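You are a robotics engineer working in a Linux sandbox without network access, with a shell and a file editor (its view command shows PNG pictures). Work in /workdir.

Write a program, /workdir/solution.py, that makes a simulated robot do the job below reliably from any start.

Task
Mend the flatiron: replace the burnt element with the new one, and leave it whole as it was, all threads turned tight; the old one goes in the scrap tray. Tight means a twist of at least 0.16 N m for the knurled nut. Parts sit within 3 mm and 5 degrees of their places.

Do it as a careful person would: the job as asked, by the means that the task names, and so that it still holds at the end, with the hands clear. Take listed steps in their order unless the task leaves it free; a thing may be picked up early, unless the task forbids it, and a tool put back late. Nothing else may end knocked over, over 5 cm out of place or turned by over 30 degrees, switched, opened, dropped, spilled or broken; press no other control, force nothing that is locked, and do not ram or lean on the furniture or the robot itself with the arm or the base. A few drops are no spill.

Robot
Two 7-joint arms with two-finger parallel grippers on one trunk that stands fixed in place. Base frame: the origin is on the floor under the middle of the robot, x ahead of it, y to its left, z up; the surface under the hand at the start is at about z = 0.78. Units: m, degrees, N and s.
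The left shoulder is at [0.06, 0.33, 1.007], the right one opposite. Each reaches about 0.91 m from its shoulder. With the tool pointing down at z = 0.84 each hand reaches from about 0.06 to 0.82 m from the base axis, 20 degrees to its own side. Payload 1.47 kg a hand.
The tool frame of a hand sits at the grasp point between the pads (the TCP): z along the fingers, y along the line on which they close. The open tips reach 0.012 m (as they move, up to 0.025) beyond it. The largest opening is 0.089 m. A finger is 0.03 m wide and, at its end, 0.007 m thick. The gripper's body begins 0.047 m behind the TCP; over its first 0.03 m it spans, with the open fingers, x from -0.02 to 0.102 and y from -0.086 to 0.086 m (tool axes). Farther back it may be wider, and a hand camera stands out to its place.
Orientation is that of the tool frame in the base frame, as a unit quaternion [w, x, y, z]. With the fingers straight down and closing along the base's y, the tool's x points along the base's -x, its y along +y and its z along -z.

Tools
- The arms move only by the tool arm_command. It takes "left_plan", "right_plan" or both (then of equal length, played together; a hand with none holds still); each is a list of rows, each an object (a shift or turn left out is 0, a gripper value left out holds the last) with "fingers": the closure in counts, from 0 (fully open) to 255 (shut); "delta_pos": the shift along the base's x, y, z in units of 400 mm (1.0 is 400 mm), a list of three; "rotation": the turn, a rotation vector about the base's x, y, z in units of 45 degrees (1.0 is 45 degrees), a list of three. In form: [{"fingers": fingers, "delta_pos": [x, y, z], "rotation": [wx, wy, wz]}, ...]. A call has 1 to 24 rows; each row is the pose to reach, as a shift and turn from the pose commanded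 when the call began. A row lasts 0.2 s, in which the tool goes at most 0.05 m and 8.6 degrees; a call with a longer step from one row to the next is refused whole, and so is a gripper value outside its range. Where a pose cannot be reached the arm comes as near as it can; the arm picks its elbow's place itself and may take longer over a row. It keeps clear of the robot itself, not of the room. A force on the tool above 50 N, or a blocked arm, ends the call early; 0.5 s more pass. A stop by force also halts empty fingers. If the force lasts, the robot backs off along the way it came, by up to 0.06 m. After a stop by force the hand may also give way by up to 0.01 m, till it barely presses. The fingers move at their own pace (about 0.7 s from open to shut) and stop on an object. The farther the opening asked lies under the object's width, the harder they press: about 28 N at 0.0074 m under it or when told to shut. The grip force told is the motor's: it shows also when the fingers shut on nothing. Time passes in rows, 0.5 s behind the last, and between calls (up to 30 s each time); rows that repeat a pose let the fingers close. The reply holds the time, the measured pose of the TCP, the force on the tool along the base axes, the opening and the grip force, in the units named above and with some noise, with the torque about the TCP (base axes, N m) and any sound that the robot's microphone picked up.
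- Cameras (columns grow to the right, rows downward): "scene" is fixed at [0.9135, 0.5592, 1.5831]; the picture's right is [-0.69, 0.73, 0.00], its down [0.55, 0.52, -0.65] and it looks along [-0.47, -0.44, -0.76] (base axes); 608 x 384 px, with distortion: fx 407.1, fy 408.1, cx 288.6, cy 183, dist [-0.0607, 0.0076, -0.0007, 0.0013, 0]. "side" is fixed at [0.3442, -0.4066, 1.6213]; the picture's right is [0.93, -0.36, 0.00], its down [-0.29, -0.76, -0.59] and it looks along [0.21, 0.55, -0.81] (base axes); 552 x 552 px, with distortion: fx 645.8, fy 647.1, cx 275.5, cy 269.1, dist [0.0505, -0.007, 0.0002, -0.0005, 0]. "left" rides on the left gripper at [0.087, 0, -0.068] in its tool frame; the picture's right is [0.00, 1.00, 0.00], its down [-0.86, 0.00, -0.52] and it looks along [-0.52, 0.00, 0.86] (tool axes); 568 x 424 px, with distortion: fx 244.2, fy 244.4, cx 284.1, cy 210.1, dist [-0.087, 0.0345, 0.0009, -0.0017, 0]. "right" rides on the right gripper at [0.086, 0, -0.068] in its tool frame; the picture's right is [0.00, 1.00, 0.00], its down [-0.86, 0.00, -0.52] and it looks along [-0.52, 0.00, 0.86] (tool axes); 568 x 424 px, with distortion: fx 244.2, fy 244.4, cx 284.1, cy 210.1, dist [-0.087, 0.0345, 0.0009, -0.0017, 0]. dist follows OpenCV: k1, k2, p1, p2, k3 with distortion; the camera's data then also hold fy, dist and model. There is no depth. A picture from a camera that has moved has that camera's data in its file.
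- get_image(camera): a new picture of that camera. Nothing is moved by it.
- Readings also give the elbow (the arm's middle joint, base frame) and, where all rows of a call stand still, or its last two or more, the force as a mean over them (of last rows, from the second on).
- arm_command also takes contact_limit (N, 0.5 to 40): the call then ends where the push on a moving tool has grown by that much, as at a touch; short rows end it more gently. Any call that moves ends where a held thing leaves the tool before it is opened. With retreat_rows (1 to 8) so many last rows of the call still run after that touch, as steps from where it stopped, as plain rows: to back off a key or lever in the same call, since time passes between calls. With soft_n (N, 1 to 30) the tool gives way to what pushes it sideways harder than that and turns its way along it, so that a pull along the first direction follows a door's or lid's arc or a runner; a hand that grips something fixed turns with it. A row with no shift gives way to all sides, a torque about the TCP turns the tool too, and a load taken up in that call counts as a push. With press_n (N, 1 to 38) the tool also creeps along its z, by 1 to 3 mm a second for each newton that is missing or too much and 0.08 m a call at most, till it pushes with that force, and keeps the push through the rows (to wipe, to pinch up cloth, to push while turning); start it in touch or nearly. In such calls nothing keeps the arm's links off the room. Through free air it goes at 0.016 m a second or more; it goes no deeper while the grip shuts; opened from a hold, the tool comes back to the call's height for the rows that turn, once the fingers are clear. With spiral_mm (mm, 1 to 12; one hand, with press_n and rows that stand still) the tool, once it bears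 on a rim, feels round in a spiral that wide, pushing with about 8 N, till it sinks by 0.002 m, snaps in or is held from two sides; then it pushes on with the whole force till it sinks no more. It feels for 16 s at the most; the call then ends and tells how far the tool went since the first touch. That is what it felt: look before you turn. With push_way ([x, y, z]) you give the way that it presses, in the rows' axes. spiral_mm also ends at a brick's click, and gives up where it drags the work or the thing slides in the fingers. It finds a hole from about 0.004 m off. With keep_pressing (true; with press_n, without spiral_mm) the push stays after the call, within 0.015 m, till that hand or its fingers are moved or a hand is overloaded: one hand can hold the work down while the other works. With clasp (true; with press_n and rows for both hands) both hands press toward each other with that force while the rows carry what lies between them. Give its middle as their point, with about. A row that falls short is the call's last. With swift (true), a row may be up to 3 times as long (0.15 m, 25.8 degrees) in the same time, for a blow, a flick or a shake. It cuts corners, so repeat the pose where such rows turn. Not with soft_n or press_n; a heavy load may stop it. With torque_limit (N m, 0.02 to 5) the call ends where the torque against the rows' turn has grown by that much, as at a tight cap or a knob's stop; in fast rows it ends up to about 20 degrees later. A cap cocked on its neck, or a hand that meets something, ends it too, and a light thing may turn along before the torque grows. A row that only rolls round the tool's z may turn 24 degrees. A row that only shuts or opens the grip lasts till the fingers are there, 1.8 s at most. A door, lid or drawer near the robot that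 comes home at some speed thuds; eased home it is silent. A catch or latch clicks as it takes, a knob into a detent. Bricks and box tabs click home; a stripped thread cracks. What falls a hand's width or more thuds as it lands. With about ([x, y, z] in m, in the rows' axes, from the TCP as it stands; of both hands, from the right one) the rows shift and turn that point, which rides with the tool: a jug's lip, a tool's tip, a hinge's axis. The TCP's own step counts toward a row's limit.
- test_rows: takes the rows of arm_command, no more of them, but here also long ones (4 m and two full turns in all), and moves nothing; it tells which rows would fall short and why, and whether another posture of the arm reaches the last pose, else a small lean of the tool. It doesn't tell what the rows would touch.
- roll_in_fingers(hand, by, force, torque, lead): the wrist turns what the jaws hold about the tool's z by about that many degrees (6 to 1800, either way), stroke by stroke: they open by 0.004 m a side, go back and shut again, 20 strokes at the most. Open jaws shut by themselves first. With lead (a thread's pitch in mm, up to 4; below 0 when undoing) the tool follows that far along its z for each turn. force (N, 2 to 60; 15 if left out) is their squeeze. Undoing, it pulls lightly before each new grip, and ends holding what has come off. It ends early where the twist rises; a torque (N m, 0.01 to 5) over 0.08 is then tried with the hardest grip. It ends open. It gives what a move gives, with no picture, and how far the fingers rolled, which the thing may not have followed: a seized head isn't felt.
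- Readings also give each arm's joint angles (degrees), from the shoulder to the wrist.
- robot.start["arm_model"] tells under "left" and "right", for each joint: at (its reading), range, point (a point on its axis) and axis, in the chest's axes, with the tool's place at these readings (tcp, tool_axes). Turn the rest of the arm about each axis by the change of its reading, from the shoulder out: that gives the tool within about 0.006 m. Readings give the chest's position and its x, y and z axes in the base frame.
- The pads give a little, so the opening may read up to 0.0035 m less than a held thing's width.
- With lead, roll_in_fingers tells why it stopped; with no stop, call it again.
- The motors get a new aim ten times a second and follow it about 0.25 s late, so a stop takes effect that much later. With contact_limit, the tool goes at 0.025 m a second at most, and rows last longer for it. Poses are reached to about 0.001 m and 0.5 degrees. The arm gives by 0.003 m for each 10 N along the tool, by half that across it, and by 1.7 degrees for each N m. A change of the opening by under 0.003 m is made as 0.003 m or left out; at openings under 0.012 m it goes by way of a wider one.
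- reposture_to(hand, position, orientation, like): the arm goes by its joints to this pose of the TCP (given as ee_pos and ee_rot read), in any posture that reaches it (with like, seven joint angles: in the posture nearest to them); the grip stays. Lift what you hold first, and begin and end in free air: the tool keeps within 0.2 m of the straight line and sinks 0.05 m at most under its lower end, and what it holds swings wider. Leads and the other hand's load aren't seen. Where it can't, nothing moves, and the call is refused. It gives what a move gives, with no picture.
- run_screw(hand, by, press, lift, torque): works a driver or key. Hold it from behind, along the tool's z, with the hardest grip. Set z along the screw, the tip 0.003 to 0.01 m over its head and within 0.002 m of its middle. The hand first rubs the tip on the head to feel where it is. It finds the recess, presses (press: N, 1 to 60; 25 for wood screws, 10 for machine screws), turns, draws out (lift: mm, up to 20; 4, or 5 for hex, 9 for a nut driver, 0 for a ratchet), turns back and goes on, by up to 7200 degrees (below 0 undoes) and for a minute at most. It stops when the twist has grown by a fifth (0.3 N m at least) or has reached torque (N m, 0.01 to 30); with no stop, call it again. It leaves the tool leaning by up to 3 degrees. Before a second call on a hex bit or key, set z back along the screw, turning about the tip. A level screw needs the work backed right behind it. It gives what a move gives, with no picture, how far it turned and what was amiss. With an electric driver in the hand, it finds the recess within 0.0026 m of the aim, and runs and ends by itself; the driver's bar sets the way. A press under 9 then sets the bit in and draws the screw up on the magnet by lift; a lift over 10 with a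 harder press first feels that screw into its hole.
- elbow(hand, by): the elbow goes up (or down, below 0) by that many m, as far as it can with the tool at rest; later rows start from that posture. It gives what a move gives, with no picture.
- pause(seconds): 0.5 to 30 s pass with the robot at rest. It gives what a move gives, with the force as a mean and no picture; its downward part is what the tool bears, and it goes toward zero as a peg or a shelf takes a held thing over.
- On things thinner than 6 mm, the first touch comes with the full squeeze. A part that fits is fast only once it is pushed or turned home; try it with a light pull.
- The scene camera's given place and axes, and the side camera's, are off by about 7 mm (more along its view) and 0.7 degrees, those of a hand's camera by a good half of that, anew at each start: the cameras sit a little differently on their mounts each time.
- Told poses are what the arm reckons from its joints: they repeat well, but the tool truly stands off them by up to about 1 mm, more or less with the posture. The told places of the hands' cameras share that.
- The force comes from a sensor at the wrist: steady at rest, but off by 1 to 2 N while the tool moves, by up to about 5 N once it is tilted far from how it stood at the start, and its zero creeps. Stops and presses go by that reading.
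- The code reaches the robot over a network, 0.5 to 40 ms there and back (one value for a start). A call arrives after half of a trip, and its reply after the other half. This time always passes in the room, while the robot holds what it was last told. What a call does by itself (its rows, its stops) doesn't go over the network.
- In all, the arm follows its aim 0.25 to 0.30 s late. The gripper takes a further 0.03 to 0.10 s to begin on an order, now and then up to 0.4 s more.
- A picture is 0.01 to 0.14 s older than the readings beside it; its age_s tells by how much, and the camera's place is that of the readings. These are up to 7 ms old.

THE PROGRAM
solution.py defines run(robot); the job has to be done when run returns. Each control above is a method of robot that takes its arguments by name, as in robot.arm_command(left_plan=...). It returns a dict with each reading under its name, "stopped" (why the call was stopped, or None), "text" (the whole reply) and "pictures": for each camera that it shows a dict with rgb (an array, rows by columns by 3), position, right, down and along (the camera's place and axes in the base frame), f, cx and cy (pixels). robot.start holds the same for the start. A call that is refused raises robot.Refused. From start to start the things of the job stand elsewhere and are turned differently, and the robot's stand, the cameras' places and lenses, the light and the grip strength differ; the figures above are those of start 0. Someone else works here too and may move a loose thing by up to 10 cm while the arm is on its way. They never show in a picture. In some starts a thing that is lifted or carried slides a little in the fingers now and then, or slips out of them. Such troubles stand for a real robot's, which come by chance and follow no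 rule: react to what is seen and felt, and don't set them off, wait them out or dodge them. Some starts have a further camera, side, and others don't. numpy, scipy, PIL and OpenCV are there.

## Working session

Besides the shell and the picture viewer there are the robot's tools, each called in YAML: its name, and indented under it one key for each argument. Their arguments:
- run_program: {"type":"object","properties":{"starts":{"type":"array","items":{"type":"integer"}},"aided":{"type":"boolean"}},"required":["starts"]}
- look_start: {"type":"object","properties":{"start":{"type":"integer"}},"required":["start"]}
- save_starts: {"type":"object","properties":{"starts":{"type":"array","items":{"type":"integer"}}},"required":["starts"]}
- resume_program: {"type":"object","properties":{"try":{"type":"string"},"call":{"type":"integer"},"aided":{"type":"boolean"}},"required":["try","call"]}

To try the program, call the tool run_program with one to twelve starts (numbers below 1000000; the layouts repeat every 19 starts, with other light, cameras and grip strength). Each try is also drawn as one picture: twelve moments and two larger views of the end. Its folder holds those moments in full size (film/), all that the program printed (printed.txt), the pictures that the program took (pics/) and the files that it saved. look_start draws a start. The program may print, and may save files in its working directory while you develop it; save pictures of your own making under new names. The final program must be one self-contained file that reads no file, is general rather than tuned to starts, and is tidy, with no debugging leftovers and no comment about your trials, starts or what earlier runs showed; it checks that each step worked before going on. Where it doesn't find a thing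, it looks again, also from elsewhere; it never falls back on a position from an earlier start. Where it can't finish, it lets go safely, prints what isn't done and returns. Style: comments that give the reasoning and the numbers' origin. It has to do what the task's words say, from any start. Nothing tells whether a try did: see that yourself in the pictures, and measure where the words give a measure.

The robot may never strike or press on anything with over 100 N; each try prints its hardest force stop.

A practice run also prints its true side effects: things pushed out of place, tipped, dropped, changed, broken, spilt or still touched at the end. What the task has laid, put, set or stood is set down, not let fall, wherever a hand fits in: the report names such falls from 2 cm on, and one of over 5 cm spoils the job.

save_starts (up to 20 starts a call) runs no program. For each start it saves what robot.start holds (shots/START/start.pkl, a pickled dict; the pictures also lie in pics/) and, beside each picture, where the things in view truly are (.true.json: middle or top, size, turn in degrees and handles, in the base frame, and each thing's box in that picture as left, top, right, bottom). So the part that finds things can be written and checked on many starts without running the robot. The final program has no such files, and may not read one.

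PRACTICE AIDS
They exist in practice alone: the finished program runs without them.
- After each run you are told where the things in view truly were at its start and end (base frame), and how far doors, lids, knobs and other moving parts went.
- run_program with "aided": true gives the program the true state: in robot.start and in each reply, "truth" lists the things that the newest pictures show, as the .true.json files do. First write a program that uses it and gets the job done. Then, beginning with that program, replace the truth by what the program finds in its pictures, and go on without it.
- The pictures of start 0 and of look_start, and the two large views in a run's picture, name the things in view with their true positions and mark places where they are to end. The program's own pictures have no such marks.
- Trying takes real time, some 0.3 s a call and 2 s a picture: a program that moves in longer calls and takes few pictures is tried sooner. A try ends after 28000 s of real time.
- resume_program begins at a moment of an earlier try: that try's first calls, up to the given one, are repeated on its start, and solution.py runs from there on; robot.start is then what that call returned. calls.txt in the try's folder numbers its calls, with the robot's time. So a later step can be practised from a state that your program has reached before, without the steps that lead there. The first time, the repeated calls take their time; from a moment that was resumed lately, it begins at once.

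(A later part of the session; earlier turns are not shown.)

run_program:
  starts: [2000,2001,2002,2003,2004,2005,2006,2007,2008,2009,2010,2011]

```text
start 2000: the program ran to its end; ended at 888 s after 455 calls; force stops 0; side effects: none; picture: runs/029_start2000/film.png
truly, at the start (base frame, m): flatiron base middle [0.641, 0.144, 0.843], turned -61.0 degrees; new element middle [0.641, 0.389, 0.805], turned -32.0 degrees; chrome hood middle [0.641, 0.144, 0.812], turned -61.0 degrees; red flatiron handle middle [0.632, 0.161, 0.853], turned -61.0 degrees; knurled nut middle [0.613, 0.197, 0.894], turned -61.0 degrees; knurled nut middle [0.661, 0.109, 0.894], turned -61.0 degrees; scrap top [0.655, -0.186, 0.784], turned -82.0 degrees; scrap tray middle [0.655, -0.186, 0.791], turned -82.0 degrees
truly, at the end (base frame, m): flatiron base middle [0.641, 0.145, 0.843], turned -61.0 degrees; new element middle [0.641, 0.145, 0.8], turned -61.0 degrees; chrome hood middle [0.641, 0.144, 0.812], turned -61.0 degrees; red flatiron handle middle [0.632, 0.161, 0.853], turned -61.0 degrees; knurled nut middle [0.612, 0.197, 0.894], turned 145.0 degrees; knurled nut middle [0.66, 0.109, 0.894], turned 158.0 degrees; burnt element middle [0.656, -0.191, 0.792], turned -81.0 degrees; scrap top [0.655, -0.186, 0.784], turned -82.0 degrees; element rest middle [0.646, 0.422, 0.788], turned -79.0 degrees
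truly, parts that move: large fibre router front antenna turns from 4 (shut) to 95 (open) degrees: 4.4 at the start, 4.4 to 4.4 on the way, 4.4 at the end; bit case lid turns from 0 (shut) to 165 (open) degrees: -0 at the start, -0 to -0 on the way, -0 at the end
The flatiron is mended, and the burnt element is in the scrap tray.

start 2001: the program ran to its end; ended at 922 s after 473 calls; force stops 0; side effects: none; picture: runs/029_start2001/film.png
truly, at the start (base frame, m): flatiron base middle [0.712, 0.124, 0.843], turned -100.0 degrees; new element middle [0.737, 0.375, 0.804], turned -126.0 degrees; chrome hood middle [0.712, 0.124, 0.812], turned -100.0 degrees; red flatiron handle middle [0.715, 0.143, 0.853], turned -100.0 degrees; knurled nut middle [0.722, 0.183, 0.894], turned -100.0 degrees; knurled nut middle [0.705, 0.084, 0.894], turned -100.0 degrees; scrap top [0.741, -0.152, 0.784], turned -90.0 degrees
truly, at the end (base frame, m): flatiron base middle [0.693, 0.13, 0.843], turned -100.0 degrees; new element middle [0.694, 0.131, 0.8], turned -101.0 degrees; chrome hood middle [0.694, 0.13, 0.812], turned -101.0 degrees; red flatiron handle middle [0.697, 0.149, 0.853], turned -101.0 degrees; knurled nut middle [0.704, 0.188, 0.894], turned 63.0 degrees; knurled nut middle [0.686, 0.09, 0.894], turned 74.0 degrees; burnt element middle [0.738, -0.158, 0.792], turned -90.0 degrees; scrap top [0.741, -0.152, 0.784], turned -90.0 degrees
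The flatiron is mended, and the burnt element is in the scrap tray.

start 2002: the program ran to its end; ended at 929 s after 455 calls; force stops 0; side effects: none; picture: runs/029_start2002/film.png
truly, at the start (base frame, m): flatiron base middle [0.611, 0.102, 0.843], turned -74.0 degrees; new element middle [0.651, 0.438, 0.8], turned 149.0 degrees; chrome hood middle [0.611, 0.102, 0.812], turned -74.0 degrees; red flatiron handle middle [0.606, 0.12, 0.853], turned -74.0 degrees; knurled nut middle [0.595, 0.159, 0.894], turned -74.0 degrees; knurled nut middle [0.623, 0.063, 0.894], turned -74.0 degrees; scrap top [0.641, -0.238, 0.784], turned -85.0 degrees; scrap tray middle [0.641, -0.238, 0.791], turned -85.0 degrees
truly, at the end (base frame, m): flatiron base middle [0.611, 0.103, 0.843], turned -74.0 degrees; new element middle [0.611, 0.104, 0.8], turned -74.0 degrees; chrome hood middle [0.612, 0.102, 0.812], turned -75.0 degrees; red flatiron handle middle [0.607, 0.121, 0.853], turned -74.0 degrees; knurled nut middle [0.595, 0.16, 0.894], turned 125.0 degrees; knurled nut middle [0.622, 0.064, 0.894], turned 130.0 degrees; burnt element middle [0.642, -0.243, 0.792], turned -84.0 degrees; scrap top [0.641, -0.238, 0.784], turned -85.0 degrees; element rest middle [0.7, 0.416, 0.788], turned -90.0 degrees
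truly, parts that move: large fibre router front antenna turns from 4 (shut) to 95 (open) degrees: 4.4 at the start, 4.4 to 4.4 on the way, 4.4 at the end
burnt element: it slipped out of the fingers
burnt element: it slipped out of the fingers
The flatiron is mended, and the burnt element is in the scrap tray.

start 2003: the program ran to its end; ended at 1384 s after 650 calls; force stops 0; side effects: di nut1 on the floor; picture: runs/029_start2003/film.png
truly, at the start (base frame, m): flatiron base middle [0.641, 0.2, 0.843], turned -99.0 degrees; new element middle [0.615, 0.516, 0.804], turned 161.0 degrees; chrome hood middle [0.641, 0.2, 0.812], turned -99.0 degrees; red flatiron handle middle [0.644, 0.218, 0.853], turned -99.0 degrees; knurled nut middle [0.65, 0.259, 0.894], turned -99.0 degrees; knurled nut middle [0.635, 0.16, 0.894], turned -99.0 degrees; scrap top [0.603, -0.07, 0.784], turned -89.0 degrees; scrap tray middle [0.603, -0.07, 0.791], turned -89.0 degrees; grey silicone mat middle [0.641, 0.2, 0.782], turned -99.0 degrees
truly, at the end (base frame, m): flatiron base middle [0.64, 0.2, 0.843], turned -99.0 degrees; new element middle [0.639, 0.2, 0.8], turned -100.0 degrees; chrome hood middle [0.64, 0.199, 0.812], turned -99.0 degrees; red flatiron handle middle [0.643, 0.218, 0.853], turned -100.0 degrees; knurled nut middle [0.65, 0.259, 0.894], turned 68.0 degrees; knurled nut middle [0.251, 0.079, 0.006], turned 12.0 degrees; burnt element middle [0.608, -0.082, 0.792], turned -82.0 degrees; scrap top [0.603, -0.071, 0.784], turned -89.0 degrees; grey silicone mat middle [0.641, 0.2, 0.782], turned -99.0 degrees
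pressure plate: it slipped out of the fingers
nut: it slipped out of the fingers
nut: the fingers did not get round it
nut: the fingers did not get round it
nut: the fingers did not get round it
nut: the fingers did not get round it
nut: the fingers did not get round it
nut: the fingers did not get round it
nut: the fingers did not get round it
nut: the fingers did not get round it
nut: the fingers did not get round it
Stopped: the nut could not be put in its place. Not done: screwing a nut on.

start 2004: the program ran to its end; ended at 960 s after 500 calls; force stops 0; side effects: none; picture: runs/029_start2004/film.png
truly, at the start (base frame, m): flatiron base middle [0.586, 0.191, 0.843], turned -70.0 degrees; new element middle [0.592, 0.486, 0.805], turned -62.0 degrees; chrome hood middle [0.586, 0.191, 0.812], turned -70.0 degrees; red flatiron handle middle [0.58, 0.209, 0.853], turned -70.0 degrees; knurled nut middle [0.566, 0.247, 0.894], turned -70.0 degrees; knurled nut middle [0.6, 0.153, 0.894], turned -70.0 degrees; scrap top [0.547, -0.097, 0.784], turned -88.0 degrees; scrap tray middle [0.547, -0.097, 0.791], turned -88.0 degrees; grey silicone mat middle [0.586, 0.191, 0.782], turned -70.0 degrees
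truly, at the end (base frame, m): flatiron base middle [0.586, 0.192, 0.843], turned -70.0 degrees; new element middle [0.586, 0.193, 0.8], turned -70.0 degrees; chrome hood middle [0.587, 0.193, 0.812], turned -70.0 degrees; red flatiron handle middle [0.58, 0.211, 0.853], turned -70.0 degrees; knurled nut middle [0.566, 0.248, 0.894], turned 125.0 degrees; knurled nut middle [0.6, 0.154, 0.894], turned 132.0 degrees; burnt element middle [0.548, -0.106, 0.792], turned -87.0 degrees; scrap top [0.547, -0.097, 0.784], turned -88.0 degrees; grey silicone mat middle [0.587, 0.192, 0.782], turned -70.0 degrees; element rest middle [0.633, 0.482, 0.788], turned -95.0 degrees
truly, parts that move: large fibre router front antenna turns from 4 (shut) to 95 (open) degrees: 4.4 at the start, 4.4 to 4.4 on the way, 4.4 at the end; bit case lid turns from 0 (shut) to 165 (open) degrees: -0 at the start, -0 to -0 on the way, -0 at the end
The flatiron is mended, and the burnt element is in the scrap tray.

start 2005: the program ran to its end; ended at 137 s after 49 calls; force stops 0; side effects: none; picture: runs/029_start2005/film.png
truly, at the start (base frame, m): flatiron base middle [0.707, 0.108, 0.843], turned -78.0 degrees; new element middle [0.697, 0.428, 0.804], turned 152.0 degrees; chrome hood middle [0.707, 0.108, 0.812], turned -78.0 degrees; red flatiron handle middle [0.703, 0.127, 0.853], turned -78.0 degrees; knurled nut middle [0.694, 0.167, 0.894], turned -78.0 degrees; knurled nut middle [0.715, 0.069, 0.894], turned -78.0 degrees; scrap top [0.746, -0.197, 0.784], turned -85.0 degrees
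truly, at the end (base frame, m): flatiron base middle [0.707, 0.108, 0.843], turned -78.0 degrees; new element middle [0.697, 0.428, 0.804], turned 152.0 degrees; chrome hood middle [0.707, 0.108, 0.812], turned -78.0 degrees; red flatiron handle middle [0.703, 0.127, 0.853], turned -78.0 degrees; knurled nut middle [0.694, 0.167, 0.894], turned -78.0 degrees; knurled nut middle [0.715, 0.069, 0.894], turned -78.0 degrees; scrap top [0.746, -0.197, 0.784], turned -85.0 degrees
Stopped: the iron was not found. Not done: finding the things, taking off the nut, taking off the nut, taking off the handle, taking off the hood, taking off the pressure plate, scrapping the burnt element, fitting the new element, fitting the pressure plate, fitting the hood, fitting the handle, screwing a nut on, screwing a nut on.

start 2006: the program ran to its end; ended at 928 s after 482 calls; force stops 0; side effects: none; picture: runs/029_start2006/film.png
truly, at the start (base frame, m): flatiron base middle [0.523, 0.102, 0.843], turned -93.0 degrees; new element middle [0.619, 0.405, 0.802], turned -171.0 degrees; chrome hood middle [0.523, 0.102, 0.812], turned -93.0 degrees; red flatiron handle middle [0.525, 0.121, 0.853], turned -93.0 degrees; knurled nut middle [0.527, 0.161, 0.894], turned -93.0 degrees; knurled nut middle [0.521, 0.062, 0.894], turned -93.0 degrees; scrap top [0.59, -0.216, 0.784], turned -80.0 degrees; grey silicone mat middle [0.523, 0.102, 0.782], turned -93.0 degrees; element rest middle [0.628, 0.362, 0.788], turned -80.0 degrees; scrap tray middle [0.59, -0.216, 0.791], turned -80.0 degrees
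truly, at the end (base frame, m): flatiron base middle [0.524, 0.103, 0.843], turned -93.0 degrees; new element middle [0.524, 0.104, 0.8], turned -93.0 degrees; chrome hood middle [0.524, 0.103, 0.812], turned -94.0 degrees; red flatiron handle middle [0.525, 0.122, 0.853], turned -94.0 degrees; knurled nut middle [0.527, 0.163, 0.894], turned 91.0 degrees; knurled nut middle [0.521, 0.063, 0.894], turned 96.0 degrees; burnt element middle [0.593, -0.229, 0.792], turned -80.0 degrees; scrap top [0.59, -0.216, 0.784], turned -80.0 degrees; element rest middle [0.628, 0.362, 0.788], turned -80.0 degrees; grey silicone mat middle [0.524, 0.102, 0.782], turned -93.0 degrees
truly, parts that move: large fibre router front antenna turns from 4 (shut) to 95 (open) degrees: 4.4 at the start, 4.4 to 4.4 on the way, 4.4 at the end
The flatiron is mended, and the burnt element is in the scrap tray.

start 2007: the program ran to its end; ended at 879 s after 441 calls; force stops 0; side effects: none; picture: runs/029_start2007/film.png
truly, at the start (base frame, m): flatiron base middle [0.584, 0.15, 0.843], turned -97.0 degrees; new element middle [0.602, 0.522, 0.804], turned 59.0 degrees; chrome hood middle [0.584, 0.15, 0.812], turned -97.0 degrees; red flatiron handle middle [0.587, 0.169, 0.853], turned -97.0 degrees; knurled nut middle [0.592, 0.209, 0.894], turned -97.0 degrees; knurled nut middle [0.579, 0.11, 0.894], turned -97.0 degrees; scrap top [0.578, -0.128, 0.784], turned -90.0 degrees; scrap tray middle [0.578, -0.128, 0.791], turned -90.0 degrees; grey silicone mat middle [0.584, 0.15, 0.782], turned -97.0 degrees; element rest middle [0.619, 0.449, 0.788], turned -98.0 degrees
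truly, at the end (base frame, m): flatiron base middle [0.584, 0.151, 0.843], turned -98.0 degrees; new element middle [0.584, 0.151, 0.8], turned -98.0 degrees; chrome hood middle [0.584, 0.15, 0.812], turned -98.0 degrees; red flatiron handle middle [0.588, 0.17, 0.853], turned -98.0 degrees; knurled nut middle [0.592, 0.21, 0.894], turned 66.0 degrees; knurled nut middle [0.579, 0.11, 0.894], turned 80.0 degrees; burnt element middle [0.579, -0.138, 0.792], turned -90.0 degrees; scrap top [0.578, -0.128, 0.784], turned -90.0 degrees; element rest middle [0.619, 0.449, 0.788], turned -98.0 degrees; grey silicone mat middle [0.584, 0.15, 0.782], turned -97.0 degrees
truly, parts that move: large fibre router front antenna turns from 4 (shut) to 95 (open) degrees: 4.4 at the start, 4.4 to 4.4 on the way, 4.4 at the end; bit case lid turns from 0 (shut) to 165 (open) degrees: -0 at the start, -0 to -0 on the way, -0 at the end; large fibre router power button slides from 0 (shut) to 2 (open) mm: -0 at the start, -0 to -0 on the way, -0 at the end
The flatiron is mended, and the burnt element is in the scrap tray.

start 2008: the program ran to its end; ended at 951 s after 469 calls; force stops 0; side effects: none; picture: runs/029_start2008/film.png
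truly, at the start (base frame, m): flatiron base middle [0.59, 0.087, 0.843], turned -96.0 degrees; new element middle [0.565, 0.359, 0.802], turned 103.0 degrees; chrome hood middle [0.59, 0.087, 0.812], turned -96.0 degrees; red flatiron handle middle [0.592, 0.106, 0.853], turned -96.0 degrees; knurled nut middle [0.596, 0.146, 0.894], turned -96.0 degrees; knurled nut middle [0.586, 0.047, 0.894], turned -96.0 degrees; scrap top [0.572, -0.211, 0.784], turned -76.0 degrees; element rest middle [0.619, 0.357, 0.788], turned -80.0 degrees; grey silicone mat middle [0.59, 0.087, 0.782], turned -96.0 degrees; scrap tray middle [0.572, -0.211, 0.791], turned -76.0 degrees
truly, at the end (base frame, m): flatiron base middle [0.589, 0.087, 0.843], turned -96.0 degrees; new element middle [0.589, 0.088, 0.8], turned -96.0 degrees; chrome hood middle [0.589, 0.087, 0.812], turned -96.0 degrees; red flatiron handle middle [0.591, 0.107, 0.853], turned -96.0 degrees; knurled nut middle [0.595, 0.147, 0.894], turned 88.0 degrees; knurled nut middle [0.585, 0.047, 0.894], turned 91.0 degrees; burnt element middle [0.576, -0.22, 0.792], turned -76.0 degrees; scrap top [0.572, -0.211, 0.784], turned -76.0 degrees; element rest middle [0.619, 0.357, 0.788], turned -80.0 degrees
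pressure plate: it slipped out of the fingers
The flatiron is mended, and the burnt element is in the scrap tray.

start 2009: the program ran to its end; ended at 913 s after 461 calls; force stops 0; side effects: none; picture: runs/029_start2009/film.png
truly, at the start (base frame, m): flatiron base middle [0.572, 0.194, 0.843], turned -93.0 degrees; new element middle [0.567, 0.517, 0.798], turned -154.0 degrees; chrome hood middle [0.572, 0.194, 0.812], turned -93.0 degrees; red flatiron handle middle [0.573, 0.213, 0.853], turned -93.0 degrees; knurled nut middle [0.575, 0.253, 0.894], turned -93.0 degrees; knurled nut middle [0.57, 0.153, 0.894], turned -93.0 degrees; scrap top [0.579, -0.135, 0.784], turned -92.0 degrees; grey silicone mat middle [0.572, 0.194, 0.782], turned -93.0 degrees; scrap tray middle [0.579, -0.135, 0.791], turned -92.0 degrees
truly, at the end (base frame, m): flatiron base middle [0.572, 0.195, 0.843], turned -93.0 degrees; new element middle [0.571, 0.195, 0.8], turned -94.0 degrees; chrome hood middle [0.572, 0.194, 0.812], turned -93.0 degrees; red flatiron handle middle [0.574, 0.214, 0.853], turned -93.0 degrees; knurled nut middle [0.575, 0.254, 0.894], turned 21.0 degrees; knurled nut middle [0.57, 0.154, 0.894], turned 92.0 degrees; burnt element middle [0.578, -0.143, 0.792], turned -92.0 degrees; scrap top [0.579, -0.135, 0.784], turned -92.0 degrees; grey silicone mat middle [0.572, 0.194, 0.782], turned -93.0 degrees; element rest middle [0.66, 0.452, 0.788], turned -89.0 degrees
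truly, parts that move: large fibre router front antenna turns from 4 (shut) to 95 (open) degrees: 4.4 at the start, 4.4 to 4.4 on the way, 4.4 at the end
nut: it slipped out of the fingers
The flatiron is mended, and the burnt element is in the scrap tray.

start 2010: the program ran to its end; ended at 881 s after 439 calls; force stops 0; side effects: none; picture: runs/029_start2010/film.png
truly, at the start (base frame, m): flatiron base middle [0.663, 0.079, 0.843], turned -80.0 degrees; new element middle [0.663, 0.438, 0.804], turned 98.0 degrees; chrome hood middle [0.663, 0.079, 0.812], turned -80.0 degrees; red flatiron handle middle [0.66, 0.097, 0.853], turned -80.0 degrees; knurled nut middle [0.654, 0.137, 0.894], turned -80.0 degrees; knurled nut middle [0.67, 0.039, 0.894], turned -80.0 degrees; scrap top [0.652, -0.202, 0.784], turned -87.0 degrees; grey silicone mat middle [0.664, 0.079, 0.782], turned -80.0 degrees
truly, at the end (base frame, m): flatiron base middle [0.661, 0.079, 0.843], turned -79.0 degrees; new element middle [0.66, 0.08, 0.8], turned -79.0 degrees; chrome hood middle [0.661, 0.079, 0.812], turned -79.0 degrees; red flatiron handle middle [0.657, 0.098, 0.853], turned -79.0 degrees; knurled nut middle [0.65, 0.137, 0.894], turned 112.0 degrees; knurled nut middle [0.668, 0.039, 0.894], turned 119.0 degrees; burnt element middle [0.653, -0.207, 0.792], turned -86.0 degrees; scrap top [0.652, -0.203, 0.784], turned -87.0 degrees; element rest middle [0.715, 0.388, 0.788], turned -58.0 degrees
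The flatiron is mended, and the burnt element is in the scrap tray.

start 2011: the program ran to its end; ended at 899 s after 463 calls; force stops 0; side effects: none; picture: runs/029_start2011/film.png
truly, at the start (base frame, m): flatiron base middle [0.503, 0.144, 0.843], turned -97.0 degrees; new element middle [0.556, 0.356, 0.802], turned -27.0 degrees; chrome hood middle [0.503, 0.144, 0.812], turned -97.0 degrees; red flatiron handle middle [0.505, 0.163, 0.853], turned -97.0 degrees; knurled nut middle [0.51, 0.203, 0.894], turned -97.0 degrees; knurled nut middle [0.498, 0.103, 0.894], turned -97.0 degrees; scrap top [0.517, -0.143, 0.784], turned -98.0 degrees; scrap tray middle [0.517, -0.143, 0.791], turned -98.0 degrees; grey silicone mat middle [0.503, 0.144, 0.782], turned -97.0 degrees; element rest middle [0.581, 0.42, 0.788], turned -94.0 degrees
truly, at the end (base frame, m): flatiron base middle [0.503, 0.145, 0.843], turned -97.0 degrees; new element middle [0.502, 0.146, 0.8], turned -97.0 degrees; chrome hood middle [0.503, 0.145, 0.812], turned -97.0 degrees; red flatiron handle middle [0.506, 0.165, 0.853], turned -97.0 degrees; knurled nut middle [0.51, 0.204, 0.894], turned 72.0 degrees; knurled nut middle [0.498, 0.105, 0.894], turned 91.0 degrees; burnt element middle [0.516, -0.15, 0.792], turned -98.0 degrees; scrap top [0.517, -0.143, 0.784], turned -98.0 degrees; element rest middle [0.581, 0.42, 0.788], turned -94.0 degrees; grey silicone mat middle [0.503, 0.144, 0.782], turned -97.0 degrees
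truly, parts that move: large fibre router front antenna turns from 4 (shut) to 95 (open) degrees: 4.4 at the start, 4.4 to 4.4 on the way, 4.4 at the end; bit case lid turns from 0 (shut) to 165 (open) degrees: -0 at the start, -0 to -0 on the way, -0 at the end
pressure plate: it slipped out of the fingers
The flatiron is mended, and the burnt element is in the scrap tray.
```

```bash
cd /workdir && ls runs | tail -15 && ls runs/029_start2005 runs/029_start2005/pics && cat runs/029_start2005/printed.txt && cat dev/t15.py
```

```text
028_start3017
028_start3018
028_start3025
029_start2000
029_start2001
029_start2002
029_start2003
029_start2004
029_start2005
029_start2006
029_start2007
029_start2008
029_start2009
029_start2010
029_start2011
runs/029_start2005:
calls.txt
film
film.png
pics
printed.txt
solution.py

runs/029_start2005/pics:
000_left.json
000_left.png
000_right.json
000_right.png
000_scene.json
000_scene.png
000_side.json
000_side.png
006_left.json
006_left.png
010_left.json
010_left.png
014_left.json
014_left.png
018_left.json
018_left.png
021_left.json
021_left.png
025_left.json
025_left.png
028_left.json
028_left.png
032_left.json
032_left.png
036_left.json
036_left.png
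039_left.json
039_left.png
043_left.json
043_left.png
047_left.json
047_left.png
051_left.json
051_left.png
054_left.json
054_left.png
058_left.json
058_left.png
Stopped: the iron was not found. Not done: finding the things, taking off the nut, taking off the nut, taking off the handle, taking off the hood, taking off the pressure plate, scrapping the burnt element, fitting the new element, fitting the pressure plate, fitting the hood, fitting the handle, screwing a nut on, screwing a nut on.
# replay prepare() offline from the pictures of an unlogged run
exec(open('/workdir/dev/dv.py').read())
START=pickle.load(open('/workdir/runs/010_start1/start.pkl','rb'))
def pics(run):
    out=[]
    for f in sorted(glob.glob('/workdir/runs/%s/pics/*_left.png'%run)):
        p=json.load(open(f[:-3]+'json')); p=p.get('camera',p) if isinstance(p.get('camera'),dict) else p
        p['rgb']=cv2.imread(f)[...,::-1].copy(); out.append(p)
    return out
def offline(run):
    class R: start=START
    j=Job(R); P=pics(run); j.P=P; j.k=0; h=j.hand; j.V=[]
    def look():
        j.k+=1; told=told_pose(P[j.k]); v=View(P[j.k],told,h.lens,told@inv(h.camera),h.opening); v.n=j.k; j.V.append(v); return v
    h.look=look; h.opening=0; j.travel=lambda *a,**k:None
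    return j
```

```bash
cd /workdir && cat src/g_job.py
```

```text
# ---------------------------------------------------------------- the job

CLEAR = CARRY + TIPS + 3 * MM        # the empty hand travels this high
HIGH = CLEAR + 35 * MM               # from here the finger tips pass the studs even in a sagging swing
GAPE = 55 * MM                       # 8 mm a side round the widest grip, the hood's dial
NUT_SEAT = 104 * MM
THREAD = 6.1 * MM                    # a nut's way from tight to free, at 1 mm a turn
STROKE = 2 * ROLL_END
LEAD = STROKE / 360 * MM
TIGHT = 0.2                          # N m: 0.16 is asked, and a reading is good to 0.04
AMPLY_TIGHT = 0.29                   # short of the 0.35 N m at which the pads slip

# Where holes are tried round the studs, nearest first: a honeycomb as fine as their play.
AIMS = sorted((np.array([i + j / 2, j * 0.866]) * 1.3 * MM for i in range(-2, 3) for j in range(-2, 3)
               if abs(i + j) <= 2), key=lambda aim: norm(aim * [1, 1.1]))

SURE, LIKELY = 0.5, 0.3              # scores of a fit: beyond doubt; enough if nothing fits better
UPRIGHT = (3, 3, 0.5, 0.5, 0.5, 3)   # doubts (see Thing) for what stands on a level top
ASKEW = (6, 6, 8, 8, 6, 4)           # and for what may lie across something
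IN_HAND = (3, 0.5, 3, 0.7, 4, 1)     # the pads centre a part, but let it slide and nod


def leaned(pose, pitch=0, roll=0):
    """A hand's pose leaned about the finger tips, and raised so that their corners go no lower."""
    lift = 11 * MM * abs(np.sin(np.radians(pitch)))
    return pose @ shift(0, 0, lift - TIPS) @ turn(roll * X) @ turn(pitch * Y) @ shift(0, 0, TIPS)


class Part(Thing):
    """Something to grip. In mm: its seat on the base (x, z), the TCP's place on it (x, z), its
    width there, how far above its underside the holes begin, and how far it droops when held.
    `lean` is the hand's pitch in that grip, and `weight` is in N."""

    def __init__(self, shape, seat, grip, width, hole_height=0, lean=0, droop=0, weight=1.5):
        super().__init__(shape, np.eye(4), UPRIGHT)
        self.seat = shift(seat[0] * MM, 0, seat[1] * MM)
        self.width, self.droop, self.weight = width * MM, droop * MM, weight
        self.holes = level([(x, 0) for x in ((0,) if shape is NUT else STUDS)], hole_height) * MM
        self.spot = None
        self.leans = []  # further grips that its spot has to leave room for
        place = shift(grip[0] * MM, 0, grip[1] * MM)
        self.grip = self.usual = leaned(place, lean)
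        # Further grips, for a part that lies awkwardly: turned, leaned, and for a nut also off the
        # pads' middle (mm, pitch). A lean of 60 degrees lets a thing on its side be set upright.
        ways = [(0, 0), (0, -15), (0, 15), (0, -30), (0, 30)]
        if shape is NUT:
            ways = [(0, 0), (7, 0), (0, -15), (7, 15), (5, -30), (5, -60)]
        yaws = range(0, 360, 15 if shape in (NUT, HOOD) else 180)
        self.grips = [self.usual] + [leaned(place @ turn(yaw * Z) @ shift(off * MM * X), pitch)
                                     for off, pitch in ways for yaw in yaws]
        if shape is HANDLE:  # by the front post, with one finger under the bar
            self.grips += [leaned(flat(50 * MM, 0, 35.5 * MM, yaw) @ shift(5 * MM * X), pitch)
                           for pitch in (-60, -70) for yaw in (90, -90)]

    @property
    def on_edge(self):
        return self.shape is NUT and tilt_of(self.pose) > 15

    def grips_as_it_lies(self):
        """A nut that leans or stands on its rim is taken like a flat one, across its level diameter."""
        if not self.on_edge:
            return self.grips
        (x, y), low, _ = self.extent(self.pose)
        stand = flat(x, y, max(low, TABLE), np.degrees(np.arctan2(*self.pose[1::-1, 2])))
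        return [inv(self.pose) @ stand @ grip for grip in self.grips if abs(grip[0, 1]) < 0.01]

    @property
    def carry_height(self):
        return CARRY + max(self.grip[2, 3], self.usual[2, 3]) + self.droop

    def hand_above(self, pose):
        """Where the hand carries the part, level, over this pose."""
        hand = turn(yaw_of(pose) * Z) @ self.grip
        hand[:3, 3] = *(pose @ self.grip)[:2, 3], self.carry_height
        return hand

    def lies_at(self, pose, within):
        return norm(carry(self.pose, self.holes) - carry(pose, self.holes)).max() < within


class Job:
    def __init__(self, robot):
        self.robot, self.hand = robot, Hand(robot, "left")
        self.nuts = [Part(NUT, (x, NUT_SEAT / MM), (0, 27.5), 25.4) for x in STUDS]
        for nut in self.nuts:
            nut.doubt = (3, 3, 0.5, 0.5, 0.5, 0)
        self.handle = Part(HANDLE, (0, 34), (0, 74), 23.9)
        self.hood = Part(HOOD, (0, 8), (0, 54), 37.2, hole_height=24)
        self.plate = Part(PLATE, (0, 10.5), (0, 34.5), 12.7, weight=5)
        self.covers = [self.handle, self.hood, self.plate]
        # An element is held by its terminal block, so its nose droops. The wrist leans back, to
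        # clear the rear stud; more for the burnt one, so that the arm reaches farther into the tray.
        self.burnt = Part(BURNT, (0, 8), (-79, 30), 34.1, lean=-18, droop=12)
        self.new = Part(NEW, (0, 8), (-81, 30), 34.1, lean=-5, droop=12)
        self.new.doubt = ASKEW
        self.iron = Part(BASE, (0, 0), (0, 108), 23.9)
        self.iron.doubt = (3, 3, 0.2, 0, 0, 2)
        self.mat, self.tray = (Thing(shape, np.eye(4), (5, 5, 0.2, 0, 0, 3)) for shape in (MAT, TRAY))
        self.stack, self.aside = [], [self.new]
        self.restack([self.burnt, self.plate, self.hood, self.handle, *self.nuts])
        self.held = self.hold = None  # the part in the hand, and its pose there
        self.table = None
        self.taken = []     # spots that proved not to be free
        self.blocked = []   # poses of the hand at which a grip failed
        self.moved = False  # whether anything has moved since the spots were planned
        self.sides = cycle((0, 30, -30))

    def restack(self, stack):
        """Note what is on the base now, and make the iron's model to match."""
        self.aside = [part for part in dict.fromkeys(self.aside + self.stack) if part not in stack]
        self.stack = stack
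        self.iron.shape = Shape("iron").add(BASE, np.eye(4))
        for part in stack[stack.index(self.hood) if self.hood in stack else 0:]:
            self.iron.shape.add(part.shape, part.seat)

    def unstack(self, part):
        self.restack([other for other in self.stack if other is not part])

    def seat_of(self, part):
        return self.iron.pose @ part.seat

    def around(self, thing):
        """The things that may hide some of this one."""
        return [other for other in (self.iron, *self.aside) if other is not thing]

    def credit(self, thing, pose):
        """How far a fit is believed. A loose part lies neither inside another thing nor in its place
        (several share one outline), nor in mid air; and look-alikes abound in the clutter."""
        if thing not in self.aside or thing is self.held:
            return 1
        middle, low, high = thing.extent(pose)
        top = np.r_[middle, high]
        if low > TABLE + 45 * MM and norm(middle - self.iron.pose[:2, 3]) > 0.1:
            return 0
        for other in self.around(thing) + self.stack:
            if norm((pose - other.pose)[:3, 3]) < 22 * MM or other.hides([top], top + Z)[0]:
                return 0
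        return 0.6 if self.table and middle[0] > self.table.back + 0.05 else 1

    # ---- looking

    def survey(self, turned=0):
        """Two views of the whole work area, from over the table's edge."""
        views = []
        for y in (0.42, 0.08):
            self.travel(flat(0.45, y, 1.10, 180 + turned))
            views.append(self.hand.look())
        return views

    def circle(self, point, rolls):
        """Views of a place from several sides, with the camera short of the clutter."""
        x, y, views = min(point[0], self.table.back - 0.08) if self.table else point[0], point[1], []
        for roll in rolls:
            self.travel(flat(x, y, 0.99, self.hand.bearing((x, y)) + roll), spare=0.04)
            views.append(self.hand.look())
        return views

    def match(self, thing, guesses, views, least, doubt=None, reach=4 * MM, seen=20):
        """Fit a thing from these guesses, and take the pose if its score and its count of edge
        points in view are at least these."""
        others, credit = self.around(thing), partial(self.credit, thing)
        found = best_fit(thing.shape, guesses, doubt or thing.doubt, views, others, reach, credit)
        if self.table and thing in self.aside and thing is not self.held:
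            # One view tells heights poorly. What lies nearly flat lies flat, on the table or the mat.
            ground = self.table.at(self.table.heights([self.mat]), found.pose[:3, 3])
            if found.score and tilt_of(found.pose) < 4 and found.pose[2, 3] < ground + 2.5 * MM:
                pose = flat(*found.pose[:2, 3], ground, yaw_of(found.pose))
                found = best_fit(thing.shape, [pose], (3, 3, 0, 0, 0, thing.doubt[5]), views, others, reach)
        if found.score < least or found.seen < seen:
            return False
        thing.pose = found.pose
        return True

    def scan(self, thing, views, area=WORK_AREA, least=LIKELY, loose=False):
        """Find a thing anywhere in an area of the table. A loose part may also lie on something
        flat, on the hood, on the handle's socket or bar, hang on the studs, lean, or have fallen over."""
        doubt, guesses = thing.doubt, [thing.pose]
        height = {self.iron: 4, self.tray: 0, self.mat: 0, self.new: 15}.get(thing, 2)
        lies = [(STILL, height)]  # tilt, and height above the table in mm
        if loose:
            doubt = ASKEW[:5] + (4 * (thing.shape is not NUT),)
            guesses.append(at_height(thing.pose, SOLE + STUD_TIP - thing.holes[0, 2]))
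            lies = [(STILL, z) for z in (2, 16, 38) + (76, 108) * (thing.shape is NUT)]
            if thing.shape in (NUT, HANDLE):
                lies += [(roll * X, 13) for roll in (-90, -45, 45, 90)]
            else:
                lies += [(way * tilt, z) for way in (-1, 1) for tilt, z in ((25 * X, 22), (20 * Y, 35))]
        for tilt, z in lies:
            shape = Shape(thing.shape.name).add(thing.shape, turn(tilt))
            yaws = [yaw_of(thing.pose)] if thing.shape is NUT and not tilt.any() else range(0, 360, 6)
            places = [place @ turn(tilt) for place in search(shape, views, area, TABLE + z * MM, 6, yaws)]
            guesses += sorted(places, key=lambda place: -self.credit(thing, place))[:3]
        return self.match(thing, guesses, views, least, doubt, 6 * MM)

    def calibrate(self):
        """Find the iron, and from it and its mat, seen from five sides, how the camera truly sits."""
        for turned in (0, 25, -20):
            self.hand.lens.error = np.eye(4)
            views = self.survey(turned)
            area = WORK_AREA
            for thing, z in ((self.iron, SOLE), (self.mat, TABLE)):
                guesses = search(thing.shape, views, area, z)
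                rough = best_fit(thing.shape, guesses, (8, 8, 3, 0, 0, 4), views, reach=8 * MM).pose
                thing.pose = flat(*rough[:2, 3], z, yaw_of(rough))
                area = square(thing.pose, 0.04)  # the mat lies under the iron
            close = self.circle(self.iron.pose[:3, 3], (-90, 25, 140))
            views += close
            mount = (3, 3, 5, 0.5, 0.5, 0.5)
            fit([self.mat], views, 10 * MM, [self.iron], mount)
            # The iron looks much alike either way round, so both ways are fitted to the end.
            area, yaws = square(self.iron.pose, 0.03), yaw_of(self.iron.pose) + np.arange(-12, 13, 3)
            ways = [best_fit(self.iron.shape, search(self.iron.shape, close, area, SOLE, 2, yaws + way),
                             self.iron.doubt, close, reach=3 * MM) for way in (0, 180)]
            self.iron.pose = max(ways, key=lambda way: way.score).pose
            fit([self.iron, self.mat], views, 2 * MM, lens_doubt=mount)
            if self.iron.score > LIKELY and self.mat.score > SURE:
                return views
        raise Trouble("the iron was not found")

    def discover_new(self, views):
        """Find the new element, and believe it only if close views agree; returns the views taken.

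        It is pale and small from afar, so nearer views beside the iron are added one by one.
        It is sought about level with the iron, since the leaflet behind shows pictures of it."""
        (x, y), nearer = self.mat.pose[:2, 3], []
        strip = (x - 0.2, x + 0.16, *WORK_AREA[2:])
        for beside, turned, least in ((0.3, 0, SURE), (0.4, 30, 0.4), (-0.3, -30, 0.4), (0.2, 15, LIKELY)):
            nearer += self.circle((x - 0.03, y + beside), [140 - turned])
            if self.scan(self.new, views + nearer, strip, 0.2, loose=True):
                place = min(self.new.pose[0, 3], x + 0.08), self.new.pose[1, 3]
                close = self.circle(place, np.array([140, -70]) + turned)
                if self.match(self.new, [self.new.pose], close, least, reach=6 * MM, seen=200):
                    return nearer + close
        raise Trouble("the new element was not found")

    def hunt(self, thing):
        """Look for a thing that is not where it was: near there first, then everywhere, and each
        time from other sides."""
        side, loose = next(self.sides), thing in self.aside
        views = self.circle(thing.pose[:3, 3], np.array([-110, 10, 130]) + side)
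        misled = len(self.blocked) > 1  # grips have failed there: it may be something else that looks like it
        if not misled and self.scan(thing, views, square(thing.pose, 0.14), SURE, loose):
            return
        if not self.scan(thing, views + self.survey(side), WORK_AREA, LIKELY, loose):
            raise Trouble(f"the {thing.shape.name} was not found")

    def viewpoint(self, thing):
        """From above its grip; for what has none in reach, with the camera looking outward."""
        if isinstance(thing, Part):
            pose = thing.pose @ (self.choose_grip(thing) if thing in self.aside else thing.usual)
            pose = flat(*pose[:2, 3], CLEAR, yaw_of(pose))
            if self.hand.spare(pose) > -0.04:
                return pose
        return flat(*thing.pose[:2, 3], 0.99, self.hand.bearing(thing.pose[:3, 3]) + 140)

    def find(self, thing):
        """Go over a thing and take its pose afresh, since anything may have been moved."""
        if thing in self.stack:
            thing = self.iron
        before = thing.pose
        for _ in range(4):
            start = thing.pose
            self.travel(self.viewpoint(thing))
            views = [self.hand.look()]
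            if not (self.match(thing, [start], views, SURE) or self.scan(thing, views, square(start, 0.12))):
                self.hunt(thing)
                if thing in self.aside:  # it may have fallen over, which a single view does not show
< truncated lines 269-405 >
...f.scan(goal, [view], square(before, 0.12))
            if goal.off(before) < 8 * MM:  # half hidden, it is not measured better than before
                goal.pose = before
                return place()
            self.moved = True
        raise Trouble(f"the {goal.shape.name} does not stay put")

    def lay(self, pose, ground, leeway=6 * MM):
        """Set the held part down at a pose and let go once it rests, unless something is in the way."""
        hand, part, target = self.hand, self.held, pose @ inv(self.hold)
        if self.descend(stepped(target, 5 * MM * Z)):
            hand.sink(target[2, 3] - 8 * MM, 3, step=2 * MM)
        if (hand.pose - target)[2, 3] > leeway:
            self.lift(part.carry_height)
            return False
        self.release()
        part.pose = flat(*part.pose[:2, 3], ground, yaw_of(part.pose))  # it has settled flat
        return True

    def park(self, part):
        unplanned = part.leans or part.grip is not part.usual or part in (self.burnt, self.new)
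        for attempt in range(5):
            if attempt or unplanned or self.moved:
                try:
                    self.plan()
                except Trouble:
                    if part.spot is None:  # otherwise its old spot is still the best there is
                        raise
            self.travel(part.hand_above(part.spot))
            if part.grip is part.usual:
                self.measure_hold()
            if self.lay(part.spot, TABLE, part.droop + (6 + 4 * attempt) * MM):  # it may hang lower than thought
                return
            self.taken.append(Thing(part.shape, part.spot))
        raise Trouble("no free spot was found for it")

    def parked(self, part):
        return part in self.aside and part.lies_at(part.spot, 12 * MM)

    def scrap_pose(self):
        """The burnt element in the tray, heel toward the arm, tipped sideways if the reach needs it."""
        for tip in sorted(range(-24, 25, 3), key=abs):
            height = (4 + 47 * abs(np.sin(np.radians(tip)))) * MM  # the tray's floor; half the element's width
            for end in (0, 180):
                pose = self.tray.pose @ flat(0, 0, height, end) @ turn(tip * X)
                nose_out = pose[:2, 0] @ (pose[:2, 3] - self.hand.shoulder[:2]) > 0
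                if nose_out and self.hand.spare(stepped(pose, 0.03 * Z) @ self.burnt.grip) > SPARE:
                    return pose
        raise Trouble("the scrap tray is out of reach")

    def scrap(self, part):
        part.spot = self.bring_over(self.tray, self.scrap_pose)
        if not self.lay(part.spot, TABLE + 4 * MM):
            raise Trouble("something is in the way")

    def scrapped(self, part):
        x, y, z = carry(inv(self.tray.pose) @ part.pose, [8 * MM, 0, 0])
        return part in self.aside and abs(x) < 0.035 and abs(y) < 0.03 and z < 0.014

    def mount(self, part):
        """Thread the held part onto the studs and lower it to its seat.

        The holes leave 1 mm of play. A miss holds the hand up, or makes the part nod in the
        fingers; then it is measured anew and tried a little to one side."""
        hand, seat = self.hand, self.bring_over(self.iron, partial(self.seat_of, part))
        entry = STUD_TIP - part.holes[0, 2] - part.seat[2, 3]
        depth = 9 * MM if part in self.nuts else 5 * MM  # a nut's chamfer takes in 3 mm of a near miss
        push = 3 if part is self.new else 5

        def height(above_seat):
            return (seat @ inv(self.hold))[2, 3] + above_seat

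        for aim in AIMS:
            holes = carry(self.hold, part.holes)
            hand.settle(seat @ shift(*aim, entry + 4 * MM) @ inv(self.hold), touch=3)
            hand.sink(height(entry - depth), push, step=2 * MM)
            if hand.pose[2, 3] < height(entry - 0.55 * depth):
                self.measure_hold()
                if (carry(self.hold, part.holes) - holes)[:, 2].max() < 2.5 * MM:
                    break
            self.lift(height(entry + 5 * MM))
            self.measure_hold()
        else:
            raise Trouble("its holes did not find the studs")
        if entry > 10 * MM:
            hand.sink(height(5 * MM), 6)
        if hand.pose[2, 3] < height(8 * MM):
            hand.sink(height(-6 * MM), 4, step=2 * MM)
        if part in self.nuts and hand.pose[2, 3] < height(-3.5 * MM):
            self.turn_over(part)
            raise Trouble("it slid past the thread, and has been turned over")
        if abs(hand.pose[2, 3] - height(0)) > 3.5 * MM:
            raise Trouble("it did not come to rest on its seat")
        self.release()
        part.pose = seat
        self.restack(self.stack + [part])

    def mounted(self, part):
        return part in self.stack

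    def draw_in(self, part, needed):
        """Shift a part toward the shoulder, if the hand poses `needed` for it are out of reach."""
        hand = self.hand
        way = max(((hand.nearest(pose, SPARE + 3 * MM) - pose)[:3, 3] for pose in needed), key=norm)
        if min(hand.spare(pose) for pose in needed) >= SPARE:
            return False
        leans = sorted(np.ndindex(13, 7), key=lambda k: abs(k[0] - 6) + 3 * abs(k[1] - 3))
        grips = [leaned(part.pose @ part.grip, 5 * (i - 6), 5 * (j - 3)) for i, j in leans]
        grip = next((pose for pose in grips if hand.spare(pose @ shift(0, 0, 0.03)) >= SPARE), None)
        if grip is None:
            raise Trouble(f"the {part.shape.name} is out of reach")
        self.travel(at_height(grip, CLEAR))
        self.grasp(part, grip)
        hand.rise(8 * MM, step=2 * MM)
        hand.slide(stepped(hand.aim, way), step=5 * MM)
        hand.slide(stepped(grip, way - 2 * MM * Z), step=2 * MM)
        part.pose, self.moved = stepped(part.pose, way), True
        self.release()
        return True

    def bring_iron_near(self):
        for _ in range(3):
            self.find(self.iron)
            if not self.draw_in(self.iron, [part.hand_above(part.pose) for part in self.stack]):
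                return
        raise Trouble("the iron is out of reach")

    def transfer(self, part, put, arrived, goal=None):
        """Find, take and put a part, till a fresh look shows that it has arrived."""
        mishap = None
        for _ in range(10):
            try:
                self.free_hand()
                seat, fell = self.seat_of(part), isinstance(mishap, Slipped)
                if fell and part.lies_at(at_height(seat, part.pose[2, 3]), 15 * MM):
                    part.pose = seat  # it has most likely slid down the studs: the fingers will tell
                else:
                    lost, mishap = mishap and part in self.aside, None
                    if lost:
                        self.hunt(part)
                    if goal:
                        self.find(goal)
                    if not lost and (goal is not self.iron or part in self.aside):
                        self.find(part)
                    if arrived(part) and not fell:  # what fell into place is still set down properly
                        return
                    level_part = part in self.aside and part not in self.nuts and tilt_of(part.pose) < 30
                    if level_part and self.draw_in(part, [stepped(part.pose @ part.usual, 0.03 * Z)]):
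                        continue
                self.pick(part)
                (put if part.grip is part.usual else self.park)(part)
                mishap = None
            except Trouble as trouble:
                print(f"{part.shape.name}: {trouble}")
                mishap = trouble
                if isinstance(trouble, Slipped):
                    self.unstack(part)
                    self.release()
        raise Trouble(f"the {part.shape.name} could not be put in its place")

    def free_hand(self):
        """Start afresh after a failed step: whatever is still held goes back to its spot."""
        if self.held:
            self.lift(self.held.carry_height)
            self.park(self.held)
        self.release()

    # ---- the nuts

    def take_nut(self, nut, roll):
        """Grip a nut on its stud, with the wrist at this roll."""
        place = self.seat_of(nut)[:3, 3]
        nut.pose = flat(*place, self.hand.bearing(place) + roll)
        self.travel(at_height(nut.pose, CLEAR))
        self.grasp(nut, nut.pose @ nut.grip)

    def unscrew(self, nut):
        """Turn it off stroke by stroke, following the thread, till a light pull lifts it."""
        hand = self.hand
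        self.take_nut(nut, -ROLL_END)
        binds = False
        for _ in range(13):
            if binds or nut.seat[2, 3] >= NUT_SEAT + THREAD:
                start = hand.aim
                if hand.rise(10 * MM, touch=6, step=2 * MM):
                    nut.seat[2, 3] = NUT_SEAT + THREAD
                    return
                hand.slide(start)
            back = -ROLL_END - hand.roll_at(hand.aim)
            if back < -10:
                hand.roll(back, nut.width + 7 * MM)
            # Only a tight nut gets the full twist: one that binds farther up would turn the iron.
            limit = {"torque_limit": 0.12} if nut.seat[2, 3] > NUT_SEAT else {}
            binds = not hand.roll(STROKE, 0, LEAD * Z, **limit)
            nut.seat[2, 3] = min(nut.seat[2, 3] + LEAD * (not binds), NUT_SEAT + THREAD)
        raise Trouble("it does not come off")

    def turn_over(self, nut):
        """A nut that has fallen may lie upside down. It looks the same, but does not take the thread.
        It is set down and rolled over in two goes of 80 degrees: onto its rim, then onto its other face."""
        hand = self.hand
        back, forth = nut.leans = [leaned(nut.usual @ shift(10 * MM * X), pitch) for pitch in (-60, 20)]
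        self.lift(nut.carry_height)
        self.park(nut)
        self.travel(at_height(nut.pose @ back, CLEAR))
        for _ in range(2):
            self.grasp(nut, nut.pose @ back)
            hand.rise(0.02)
            hand.slide(stepped(nut.pose @ forth, 0.02 * Z), touch=10)
            hand.raise_elbow()
            hand.sink(TABLE, 3, step=2 * MM)
            hand.fingers(GAPE)
            hand.rise(0.035)
            hand.slide(stepped(nut.pose @ back, 0.035 * Z), touch=10)
        self.release()

    def screw_on(self, nut):
        """Run a nut down till the twist rises, then turn it tight. Tells whether it is home."""
        hand = self.hand
        self.take_nut(nut, ROLL_END)
        for _ in range(12):
            sink = min(LEAD, nut.seat[2, 3] - NUT_SEAT)
            free = hand.roll(-STROKE, 0, -sink * Z, torque_limit=0.1)
            nut.seat[2, 3] -= sink
            if not free:
                return nut.seat[2, 3] < NUT_SEAT + 1.5 * MM and self.tighten(nut)
            hand.roll(STROKE, nut.width + 7 * MM)
        return False

    def tighten(self, nut):
        """Turn in small steps, reading the twist at rest, till one reading is ample or several are
        enough. The twist dips where the pads ride over a knurl, and then rises again."""
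        hand, twists = self.hand, []
        nut.seat[2, 3] = NUT_SEAT
        hand.roll(-60 - hand.roll_at(hand.pose), nut.width + 7 * MM)
        zero = hand.twist
        hand.fingers(0)
        hand.rise(-2 * MM)  # bears down with some 6 N, so that the iron does not turn on its mat
        for _ in range(25):
            hand.roll(-4, 0, pace=2)
            twists.append(hand.twist - zero)
            if twists[-1] >= AMPLY_TIGHT or sum(twist >= TIGHT for twist in twists) == 4:
                return True
        return False

    def fasten(self, nut):
        for _ in range(3):
            self.transfer(nut, self.mount, self.mounted, self.iron)
            try:
                if self.screw_on(nut):
                    self.release()
                    return
            except Trouble as trouble:
                print(f"nut: {trouble}")
            self.transfer(nut, self.park, self.parked)
        raise Trouble("a nut could not be turned tight")

    # ---- the steps

    def prepare(self):
        """Clear the right hand away, find everything, and choose a spot for each part."""
        idle = Hand(self.robot, "right")
        idle.slide(stepped(idle.pose, np.array([0.30, -0.42, 1.12]) - idle.pose[:3, 3]))
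        self.hand.fingers(0)
        views = self.calibrate()
        if not (self.scan(self.tray, views[:2]) or self.scan(self.tray, self.survey(25))):
            raise Trouble("the scrap tray was not found")
        views += self.discover_new(views[:2])
        self.new.spot = self.new.pose
        self.table = Table(views, self.mat, self.tray, self.new)
        self.release()
        self.bring_iron_near()
        self.plan()

    def plan(self):
        """Choose a spot for the held part, and for each that has yet to come off the iron."""
        lying = [part for part in self.aside if part is not self.held]
        stripping = self.burnt in self.stack
        parts = [part for part in (self.burnt, self.new, self.hood, self.plate, self.handle, *self.nuts)
                 if part is self.held or (stripping and part in self.stack[1:])]
        needed = [self.seat_of(part) @ part.grip for part in (self.burnt, self.new)]
        needed += [part.pose @ part.grip for part in lying if part is not self.burnt]
        needed += [self.scrap_pose() @ self.burnt.grip] * stripping
        things = [self.mat, self.iron, self.tray, *lying, *self.taken]
        for part, spot in zip(parts, self.table.plan(parts, self.hand, things, self.iron.pose, needed)):
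            part.spot = spot
        self.moved = False

    def steps(self):
        def step(verb, part, *how):
            return f"{verb} the {part.shape.name}", partial(self.transfer, part, *how)

        return [("finding the things", self.prepare),
                *[step("taking off", part, self.park, self.parked) for part in self.nuts + self.covers],
                step("scrapping", self.burnt, self.scrap, self.scrapped, self.tray),
                *[step("fitting", part, self.mount, self.mounted, self.iron)
                  for part in [self.new] + self.covers[::-1]],
                *[("screwing a nut on", partial(self.fasten, nut)) for nut in self.nuts]]

    def withdraw(self):
        """Set down what is held, or at the worst lower it where it is, and take the hand away."""
        try:
            self.free_hand()
        except Trouble:
            with suppress(Trouble):
                self.hand.rise(-0.2, touch=4)
            self.release()
        self.travel(flat(0.40, 0.36, 1.10, 0))


def run(robot):
    job = Job(robot)
    steps = job.steps()
    try:
        while steps:
            steps[0][1]()
            steps.pop(0)
        print("The flatiron is mended, and the burnt element is in the scrap tray.")
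    except (Trouble, robot.Refused) as trouble:
        print(f"Stopped: {trouble}. Not done: {', '.join(name for name, _ in steps)}.")
    with suppress(Trouble, robot.Refused):
        job.withdraw()
```

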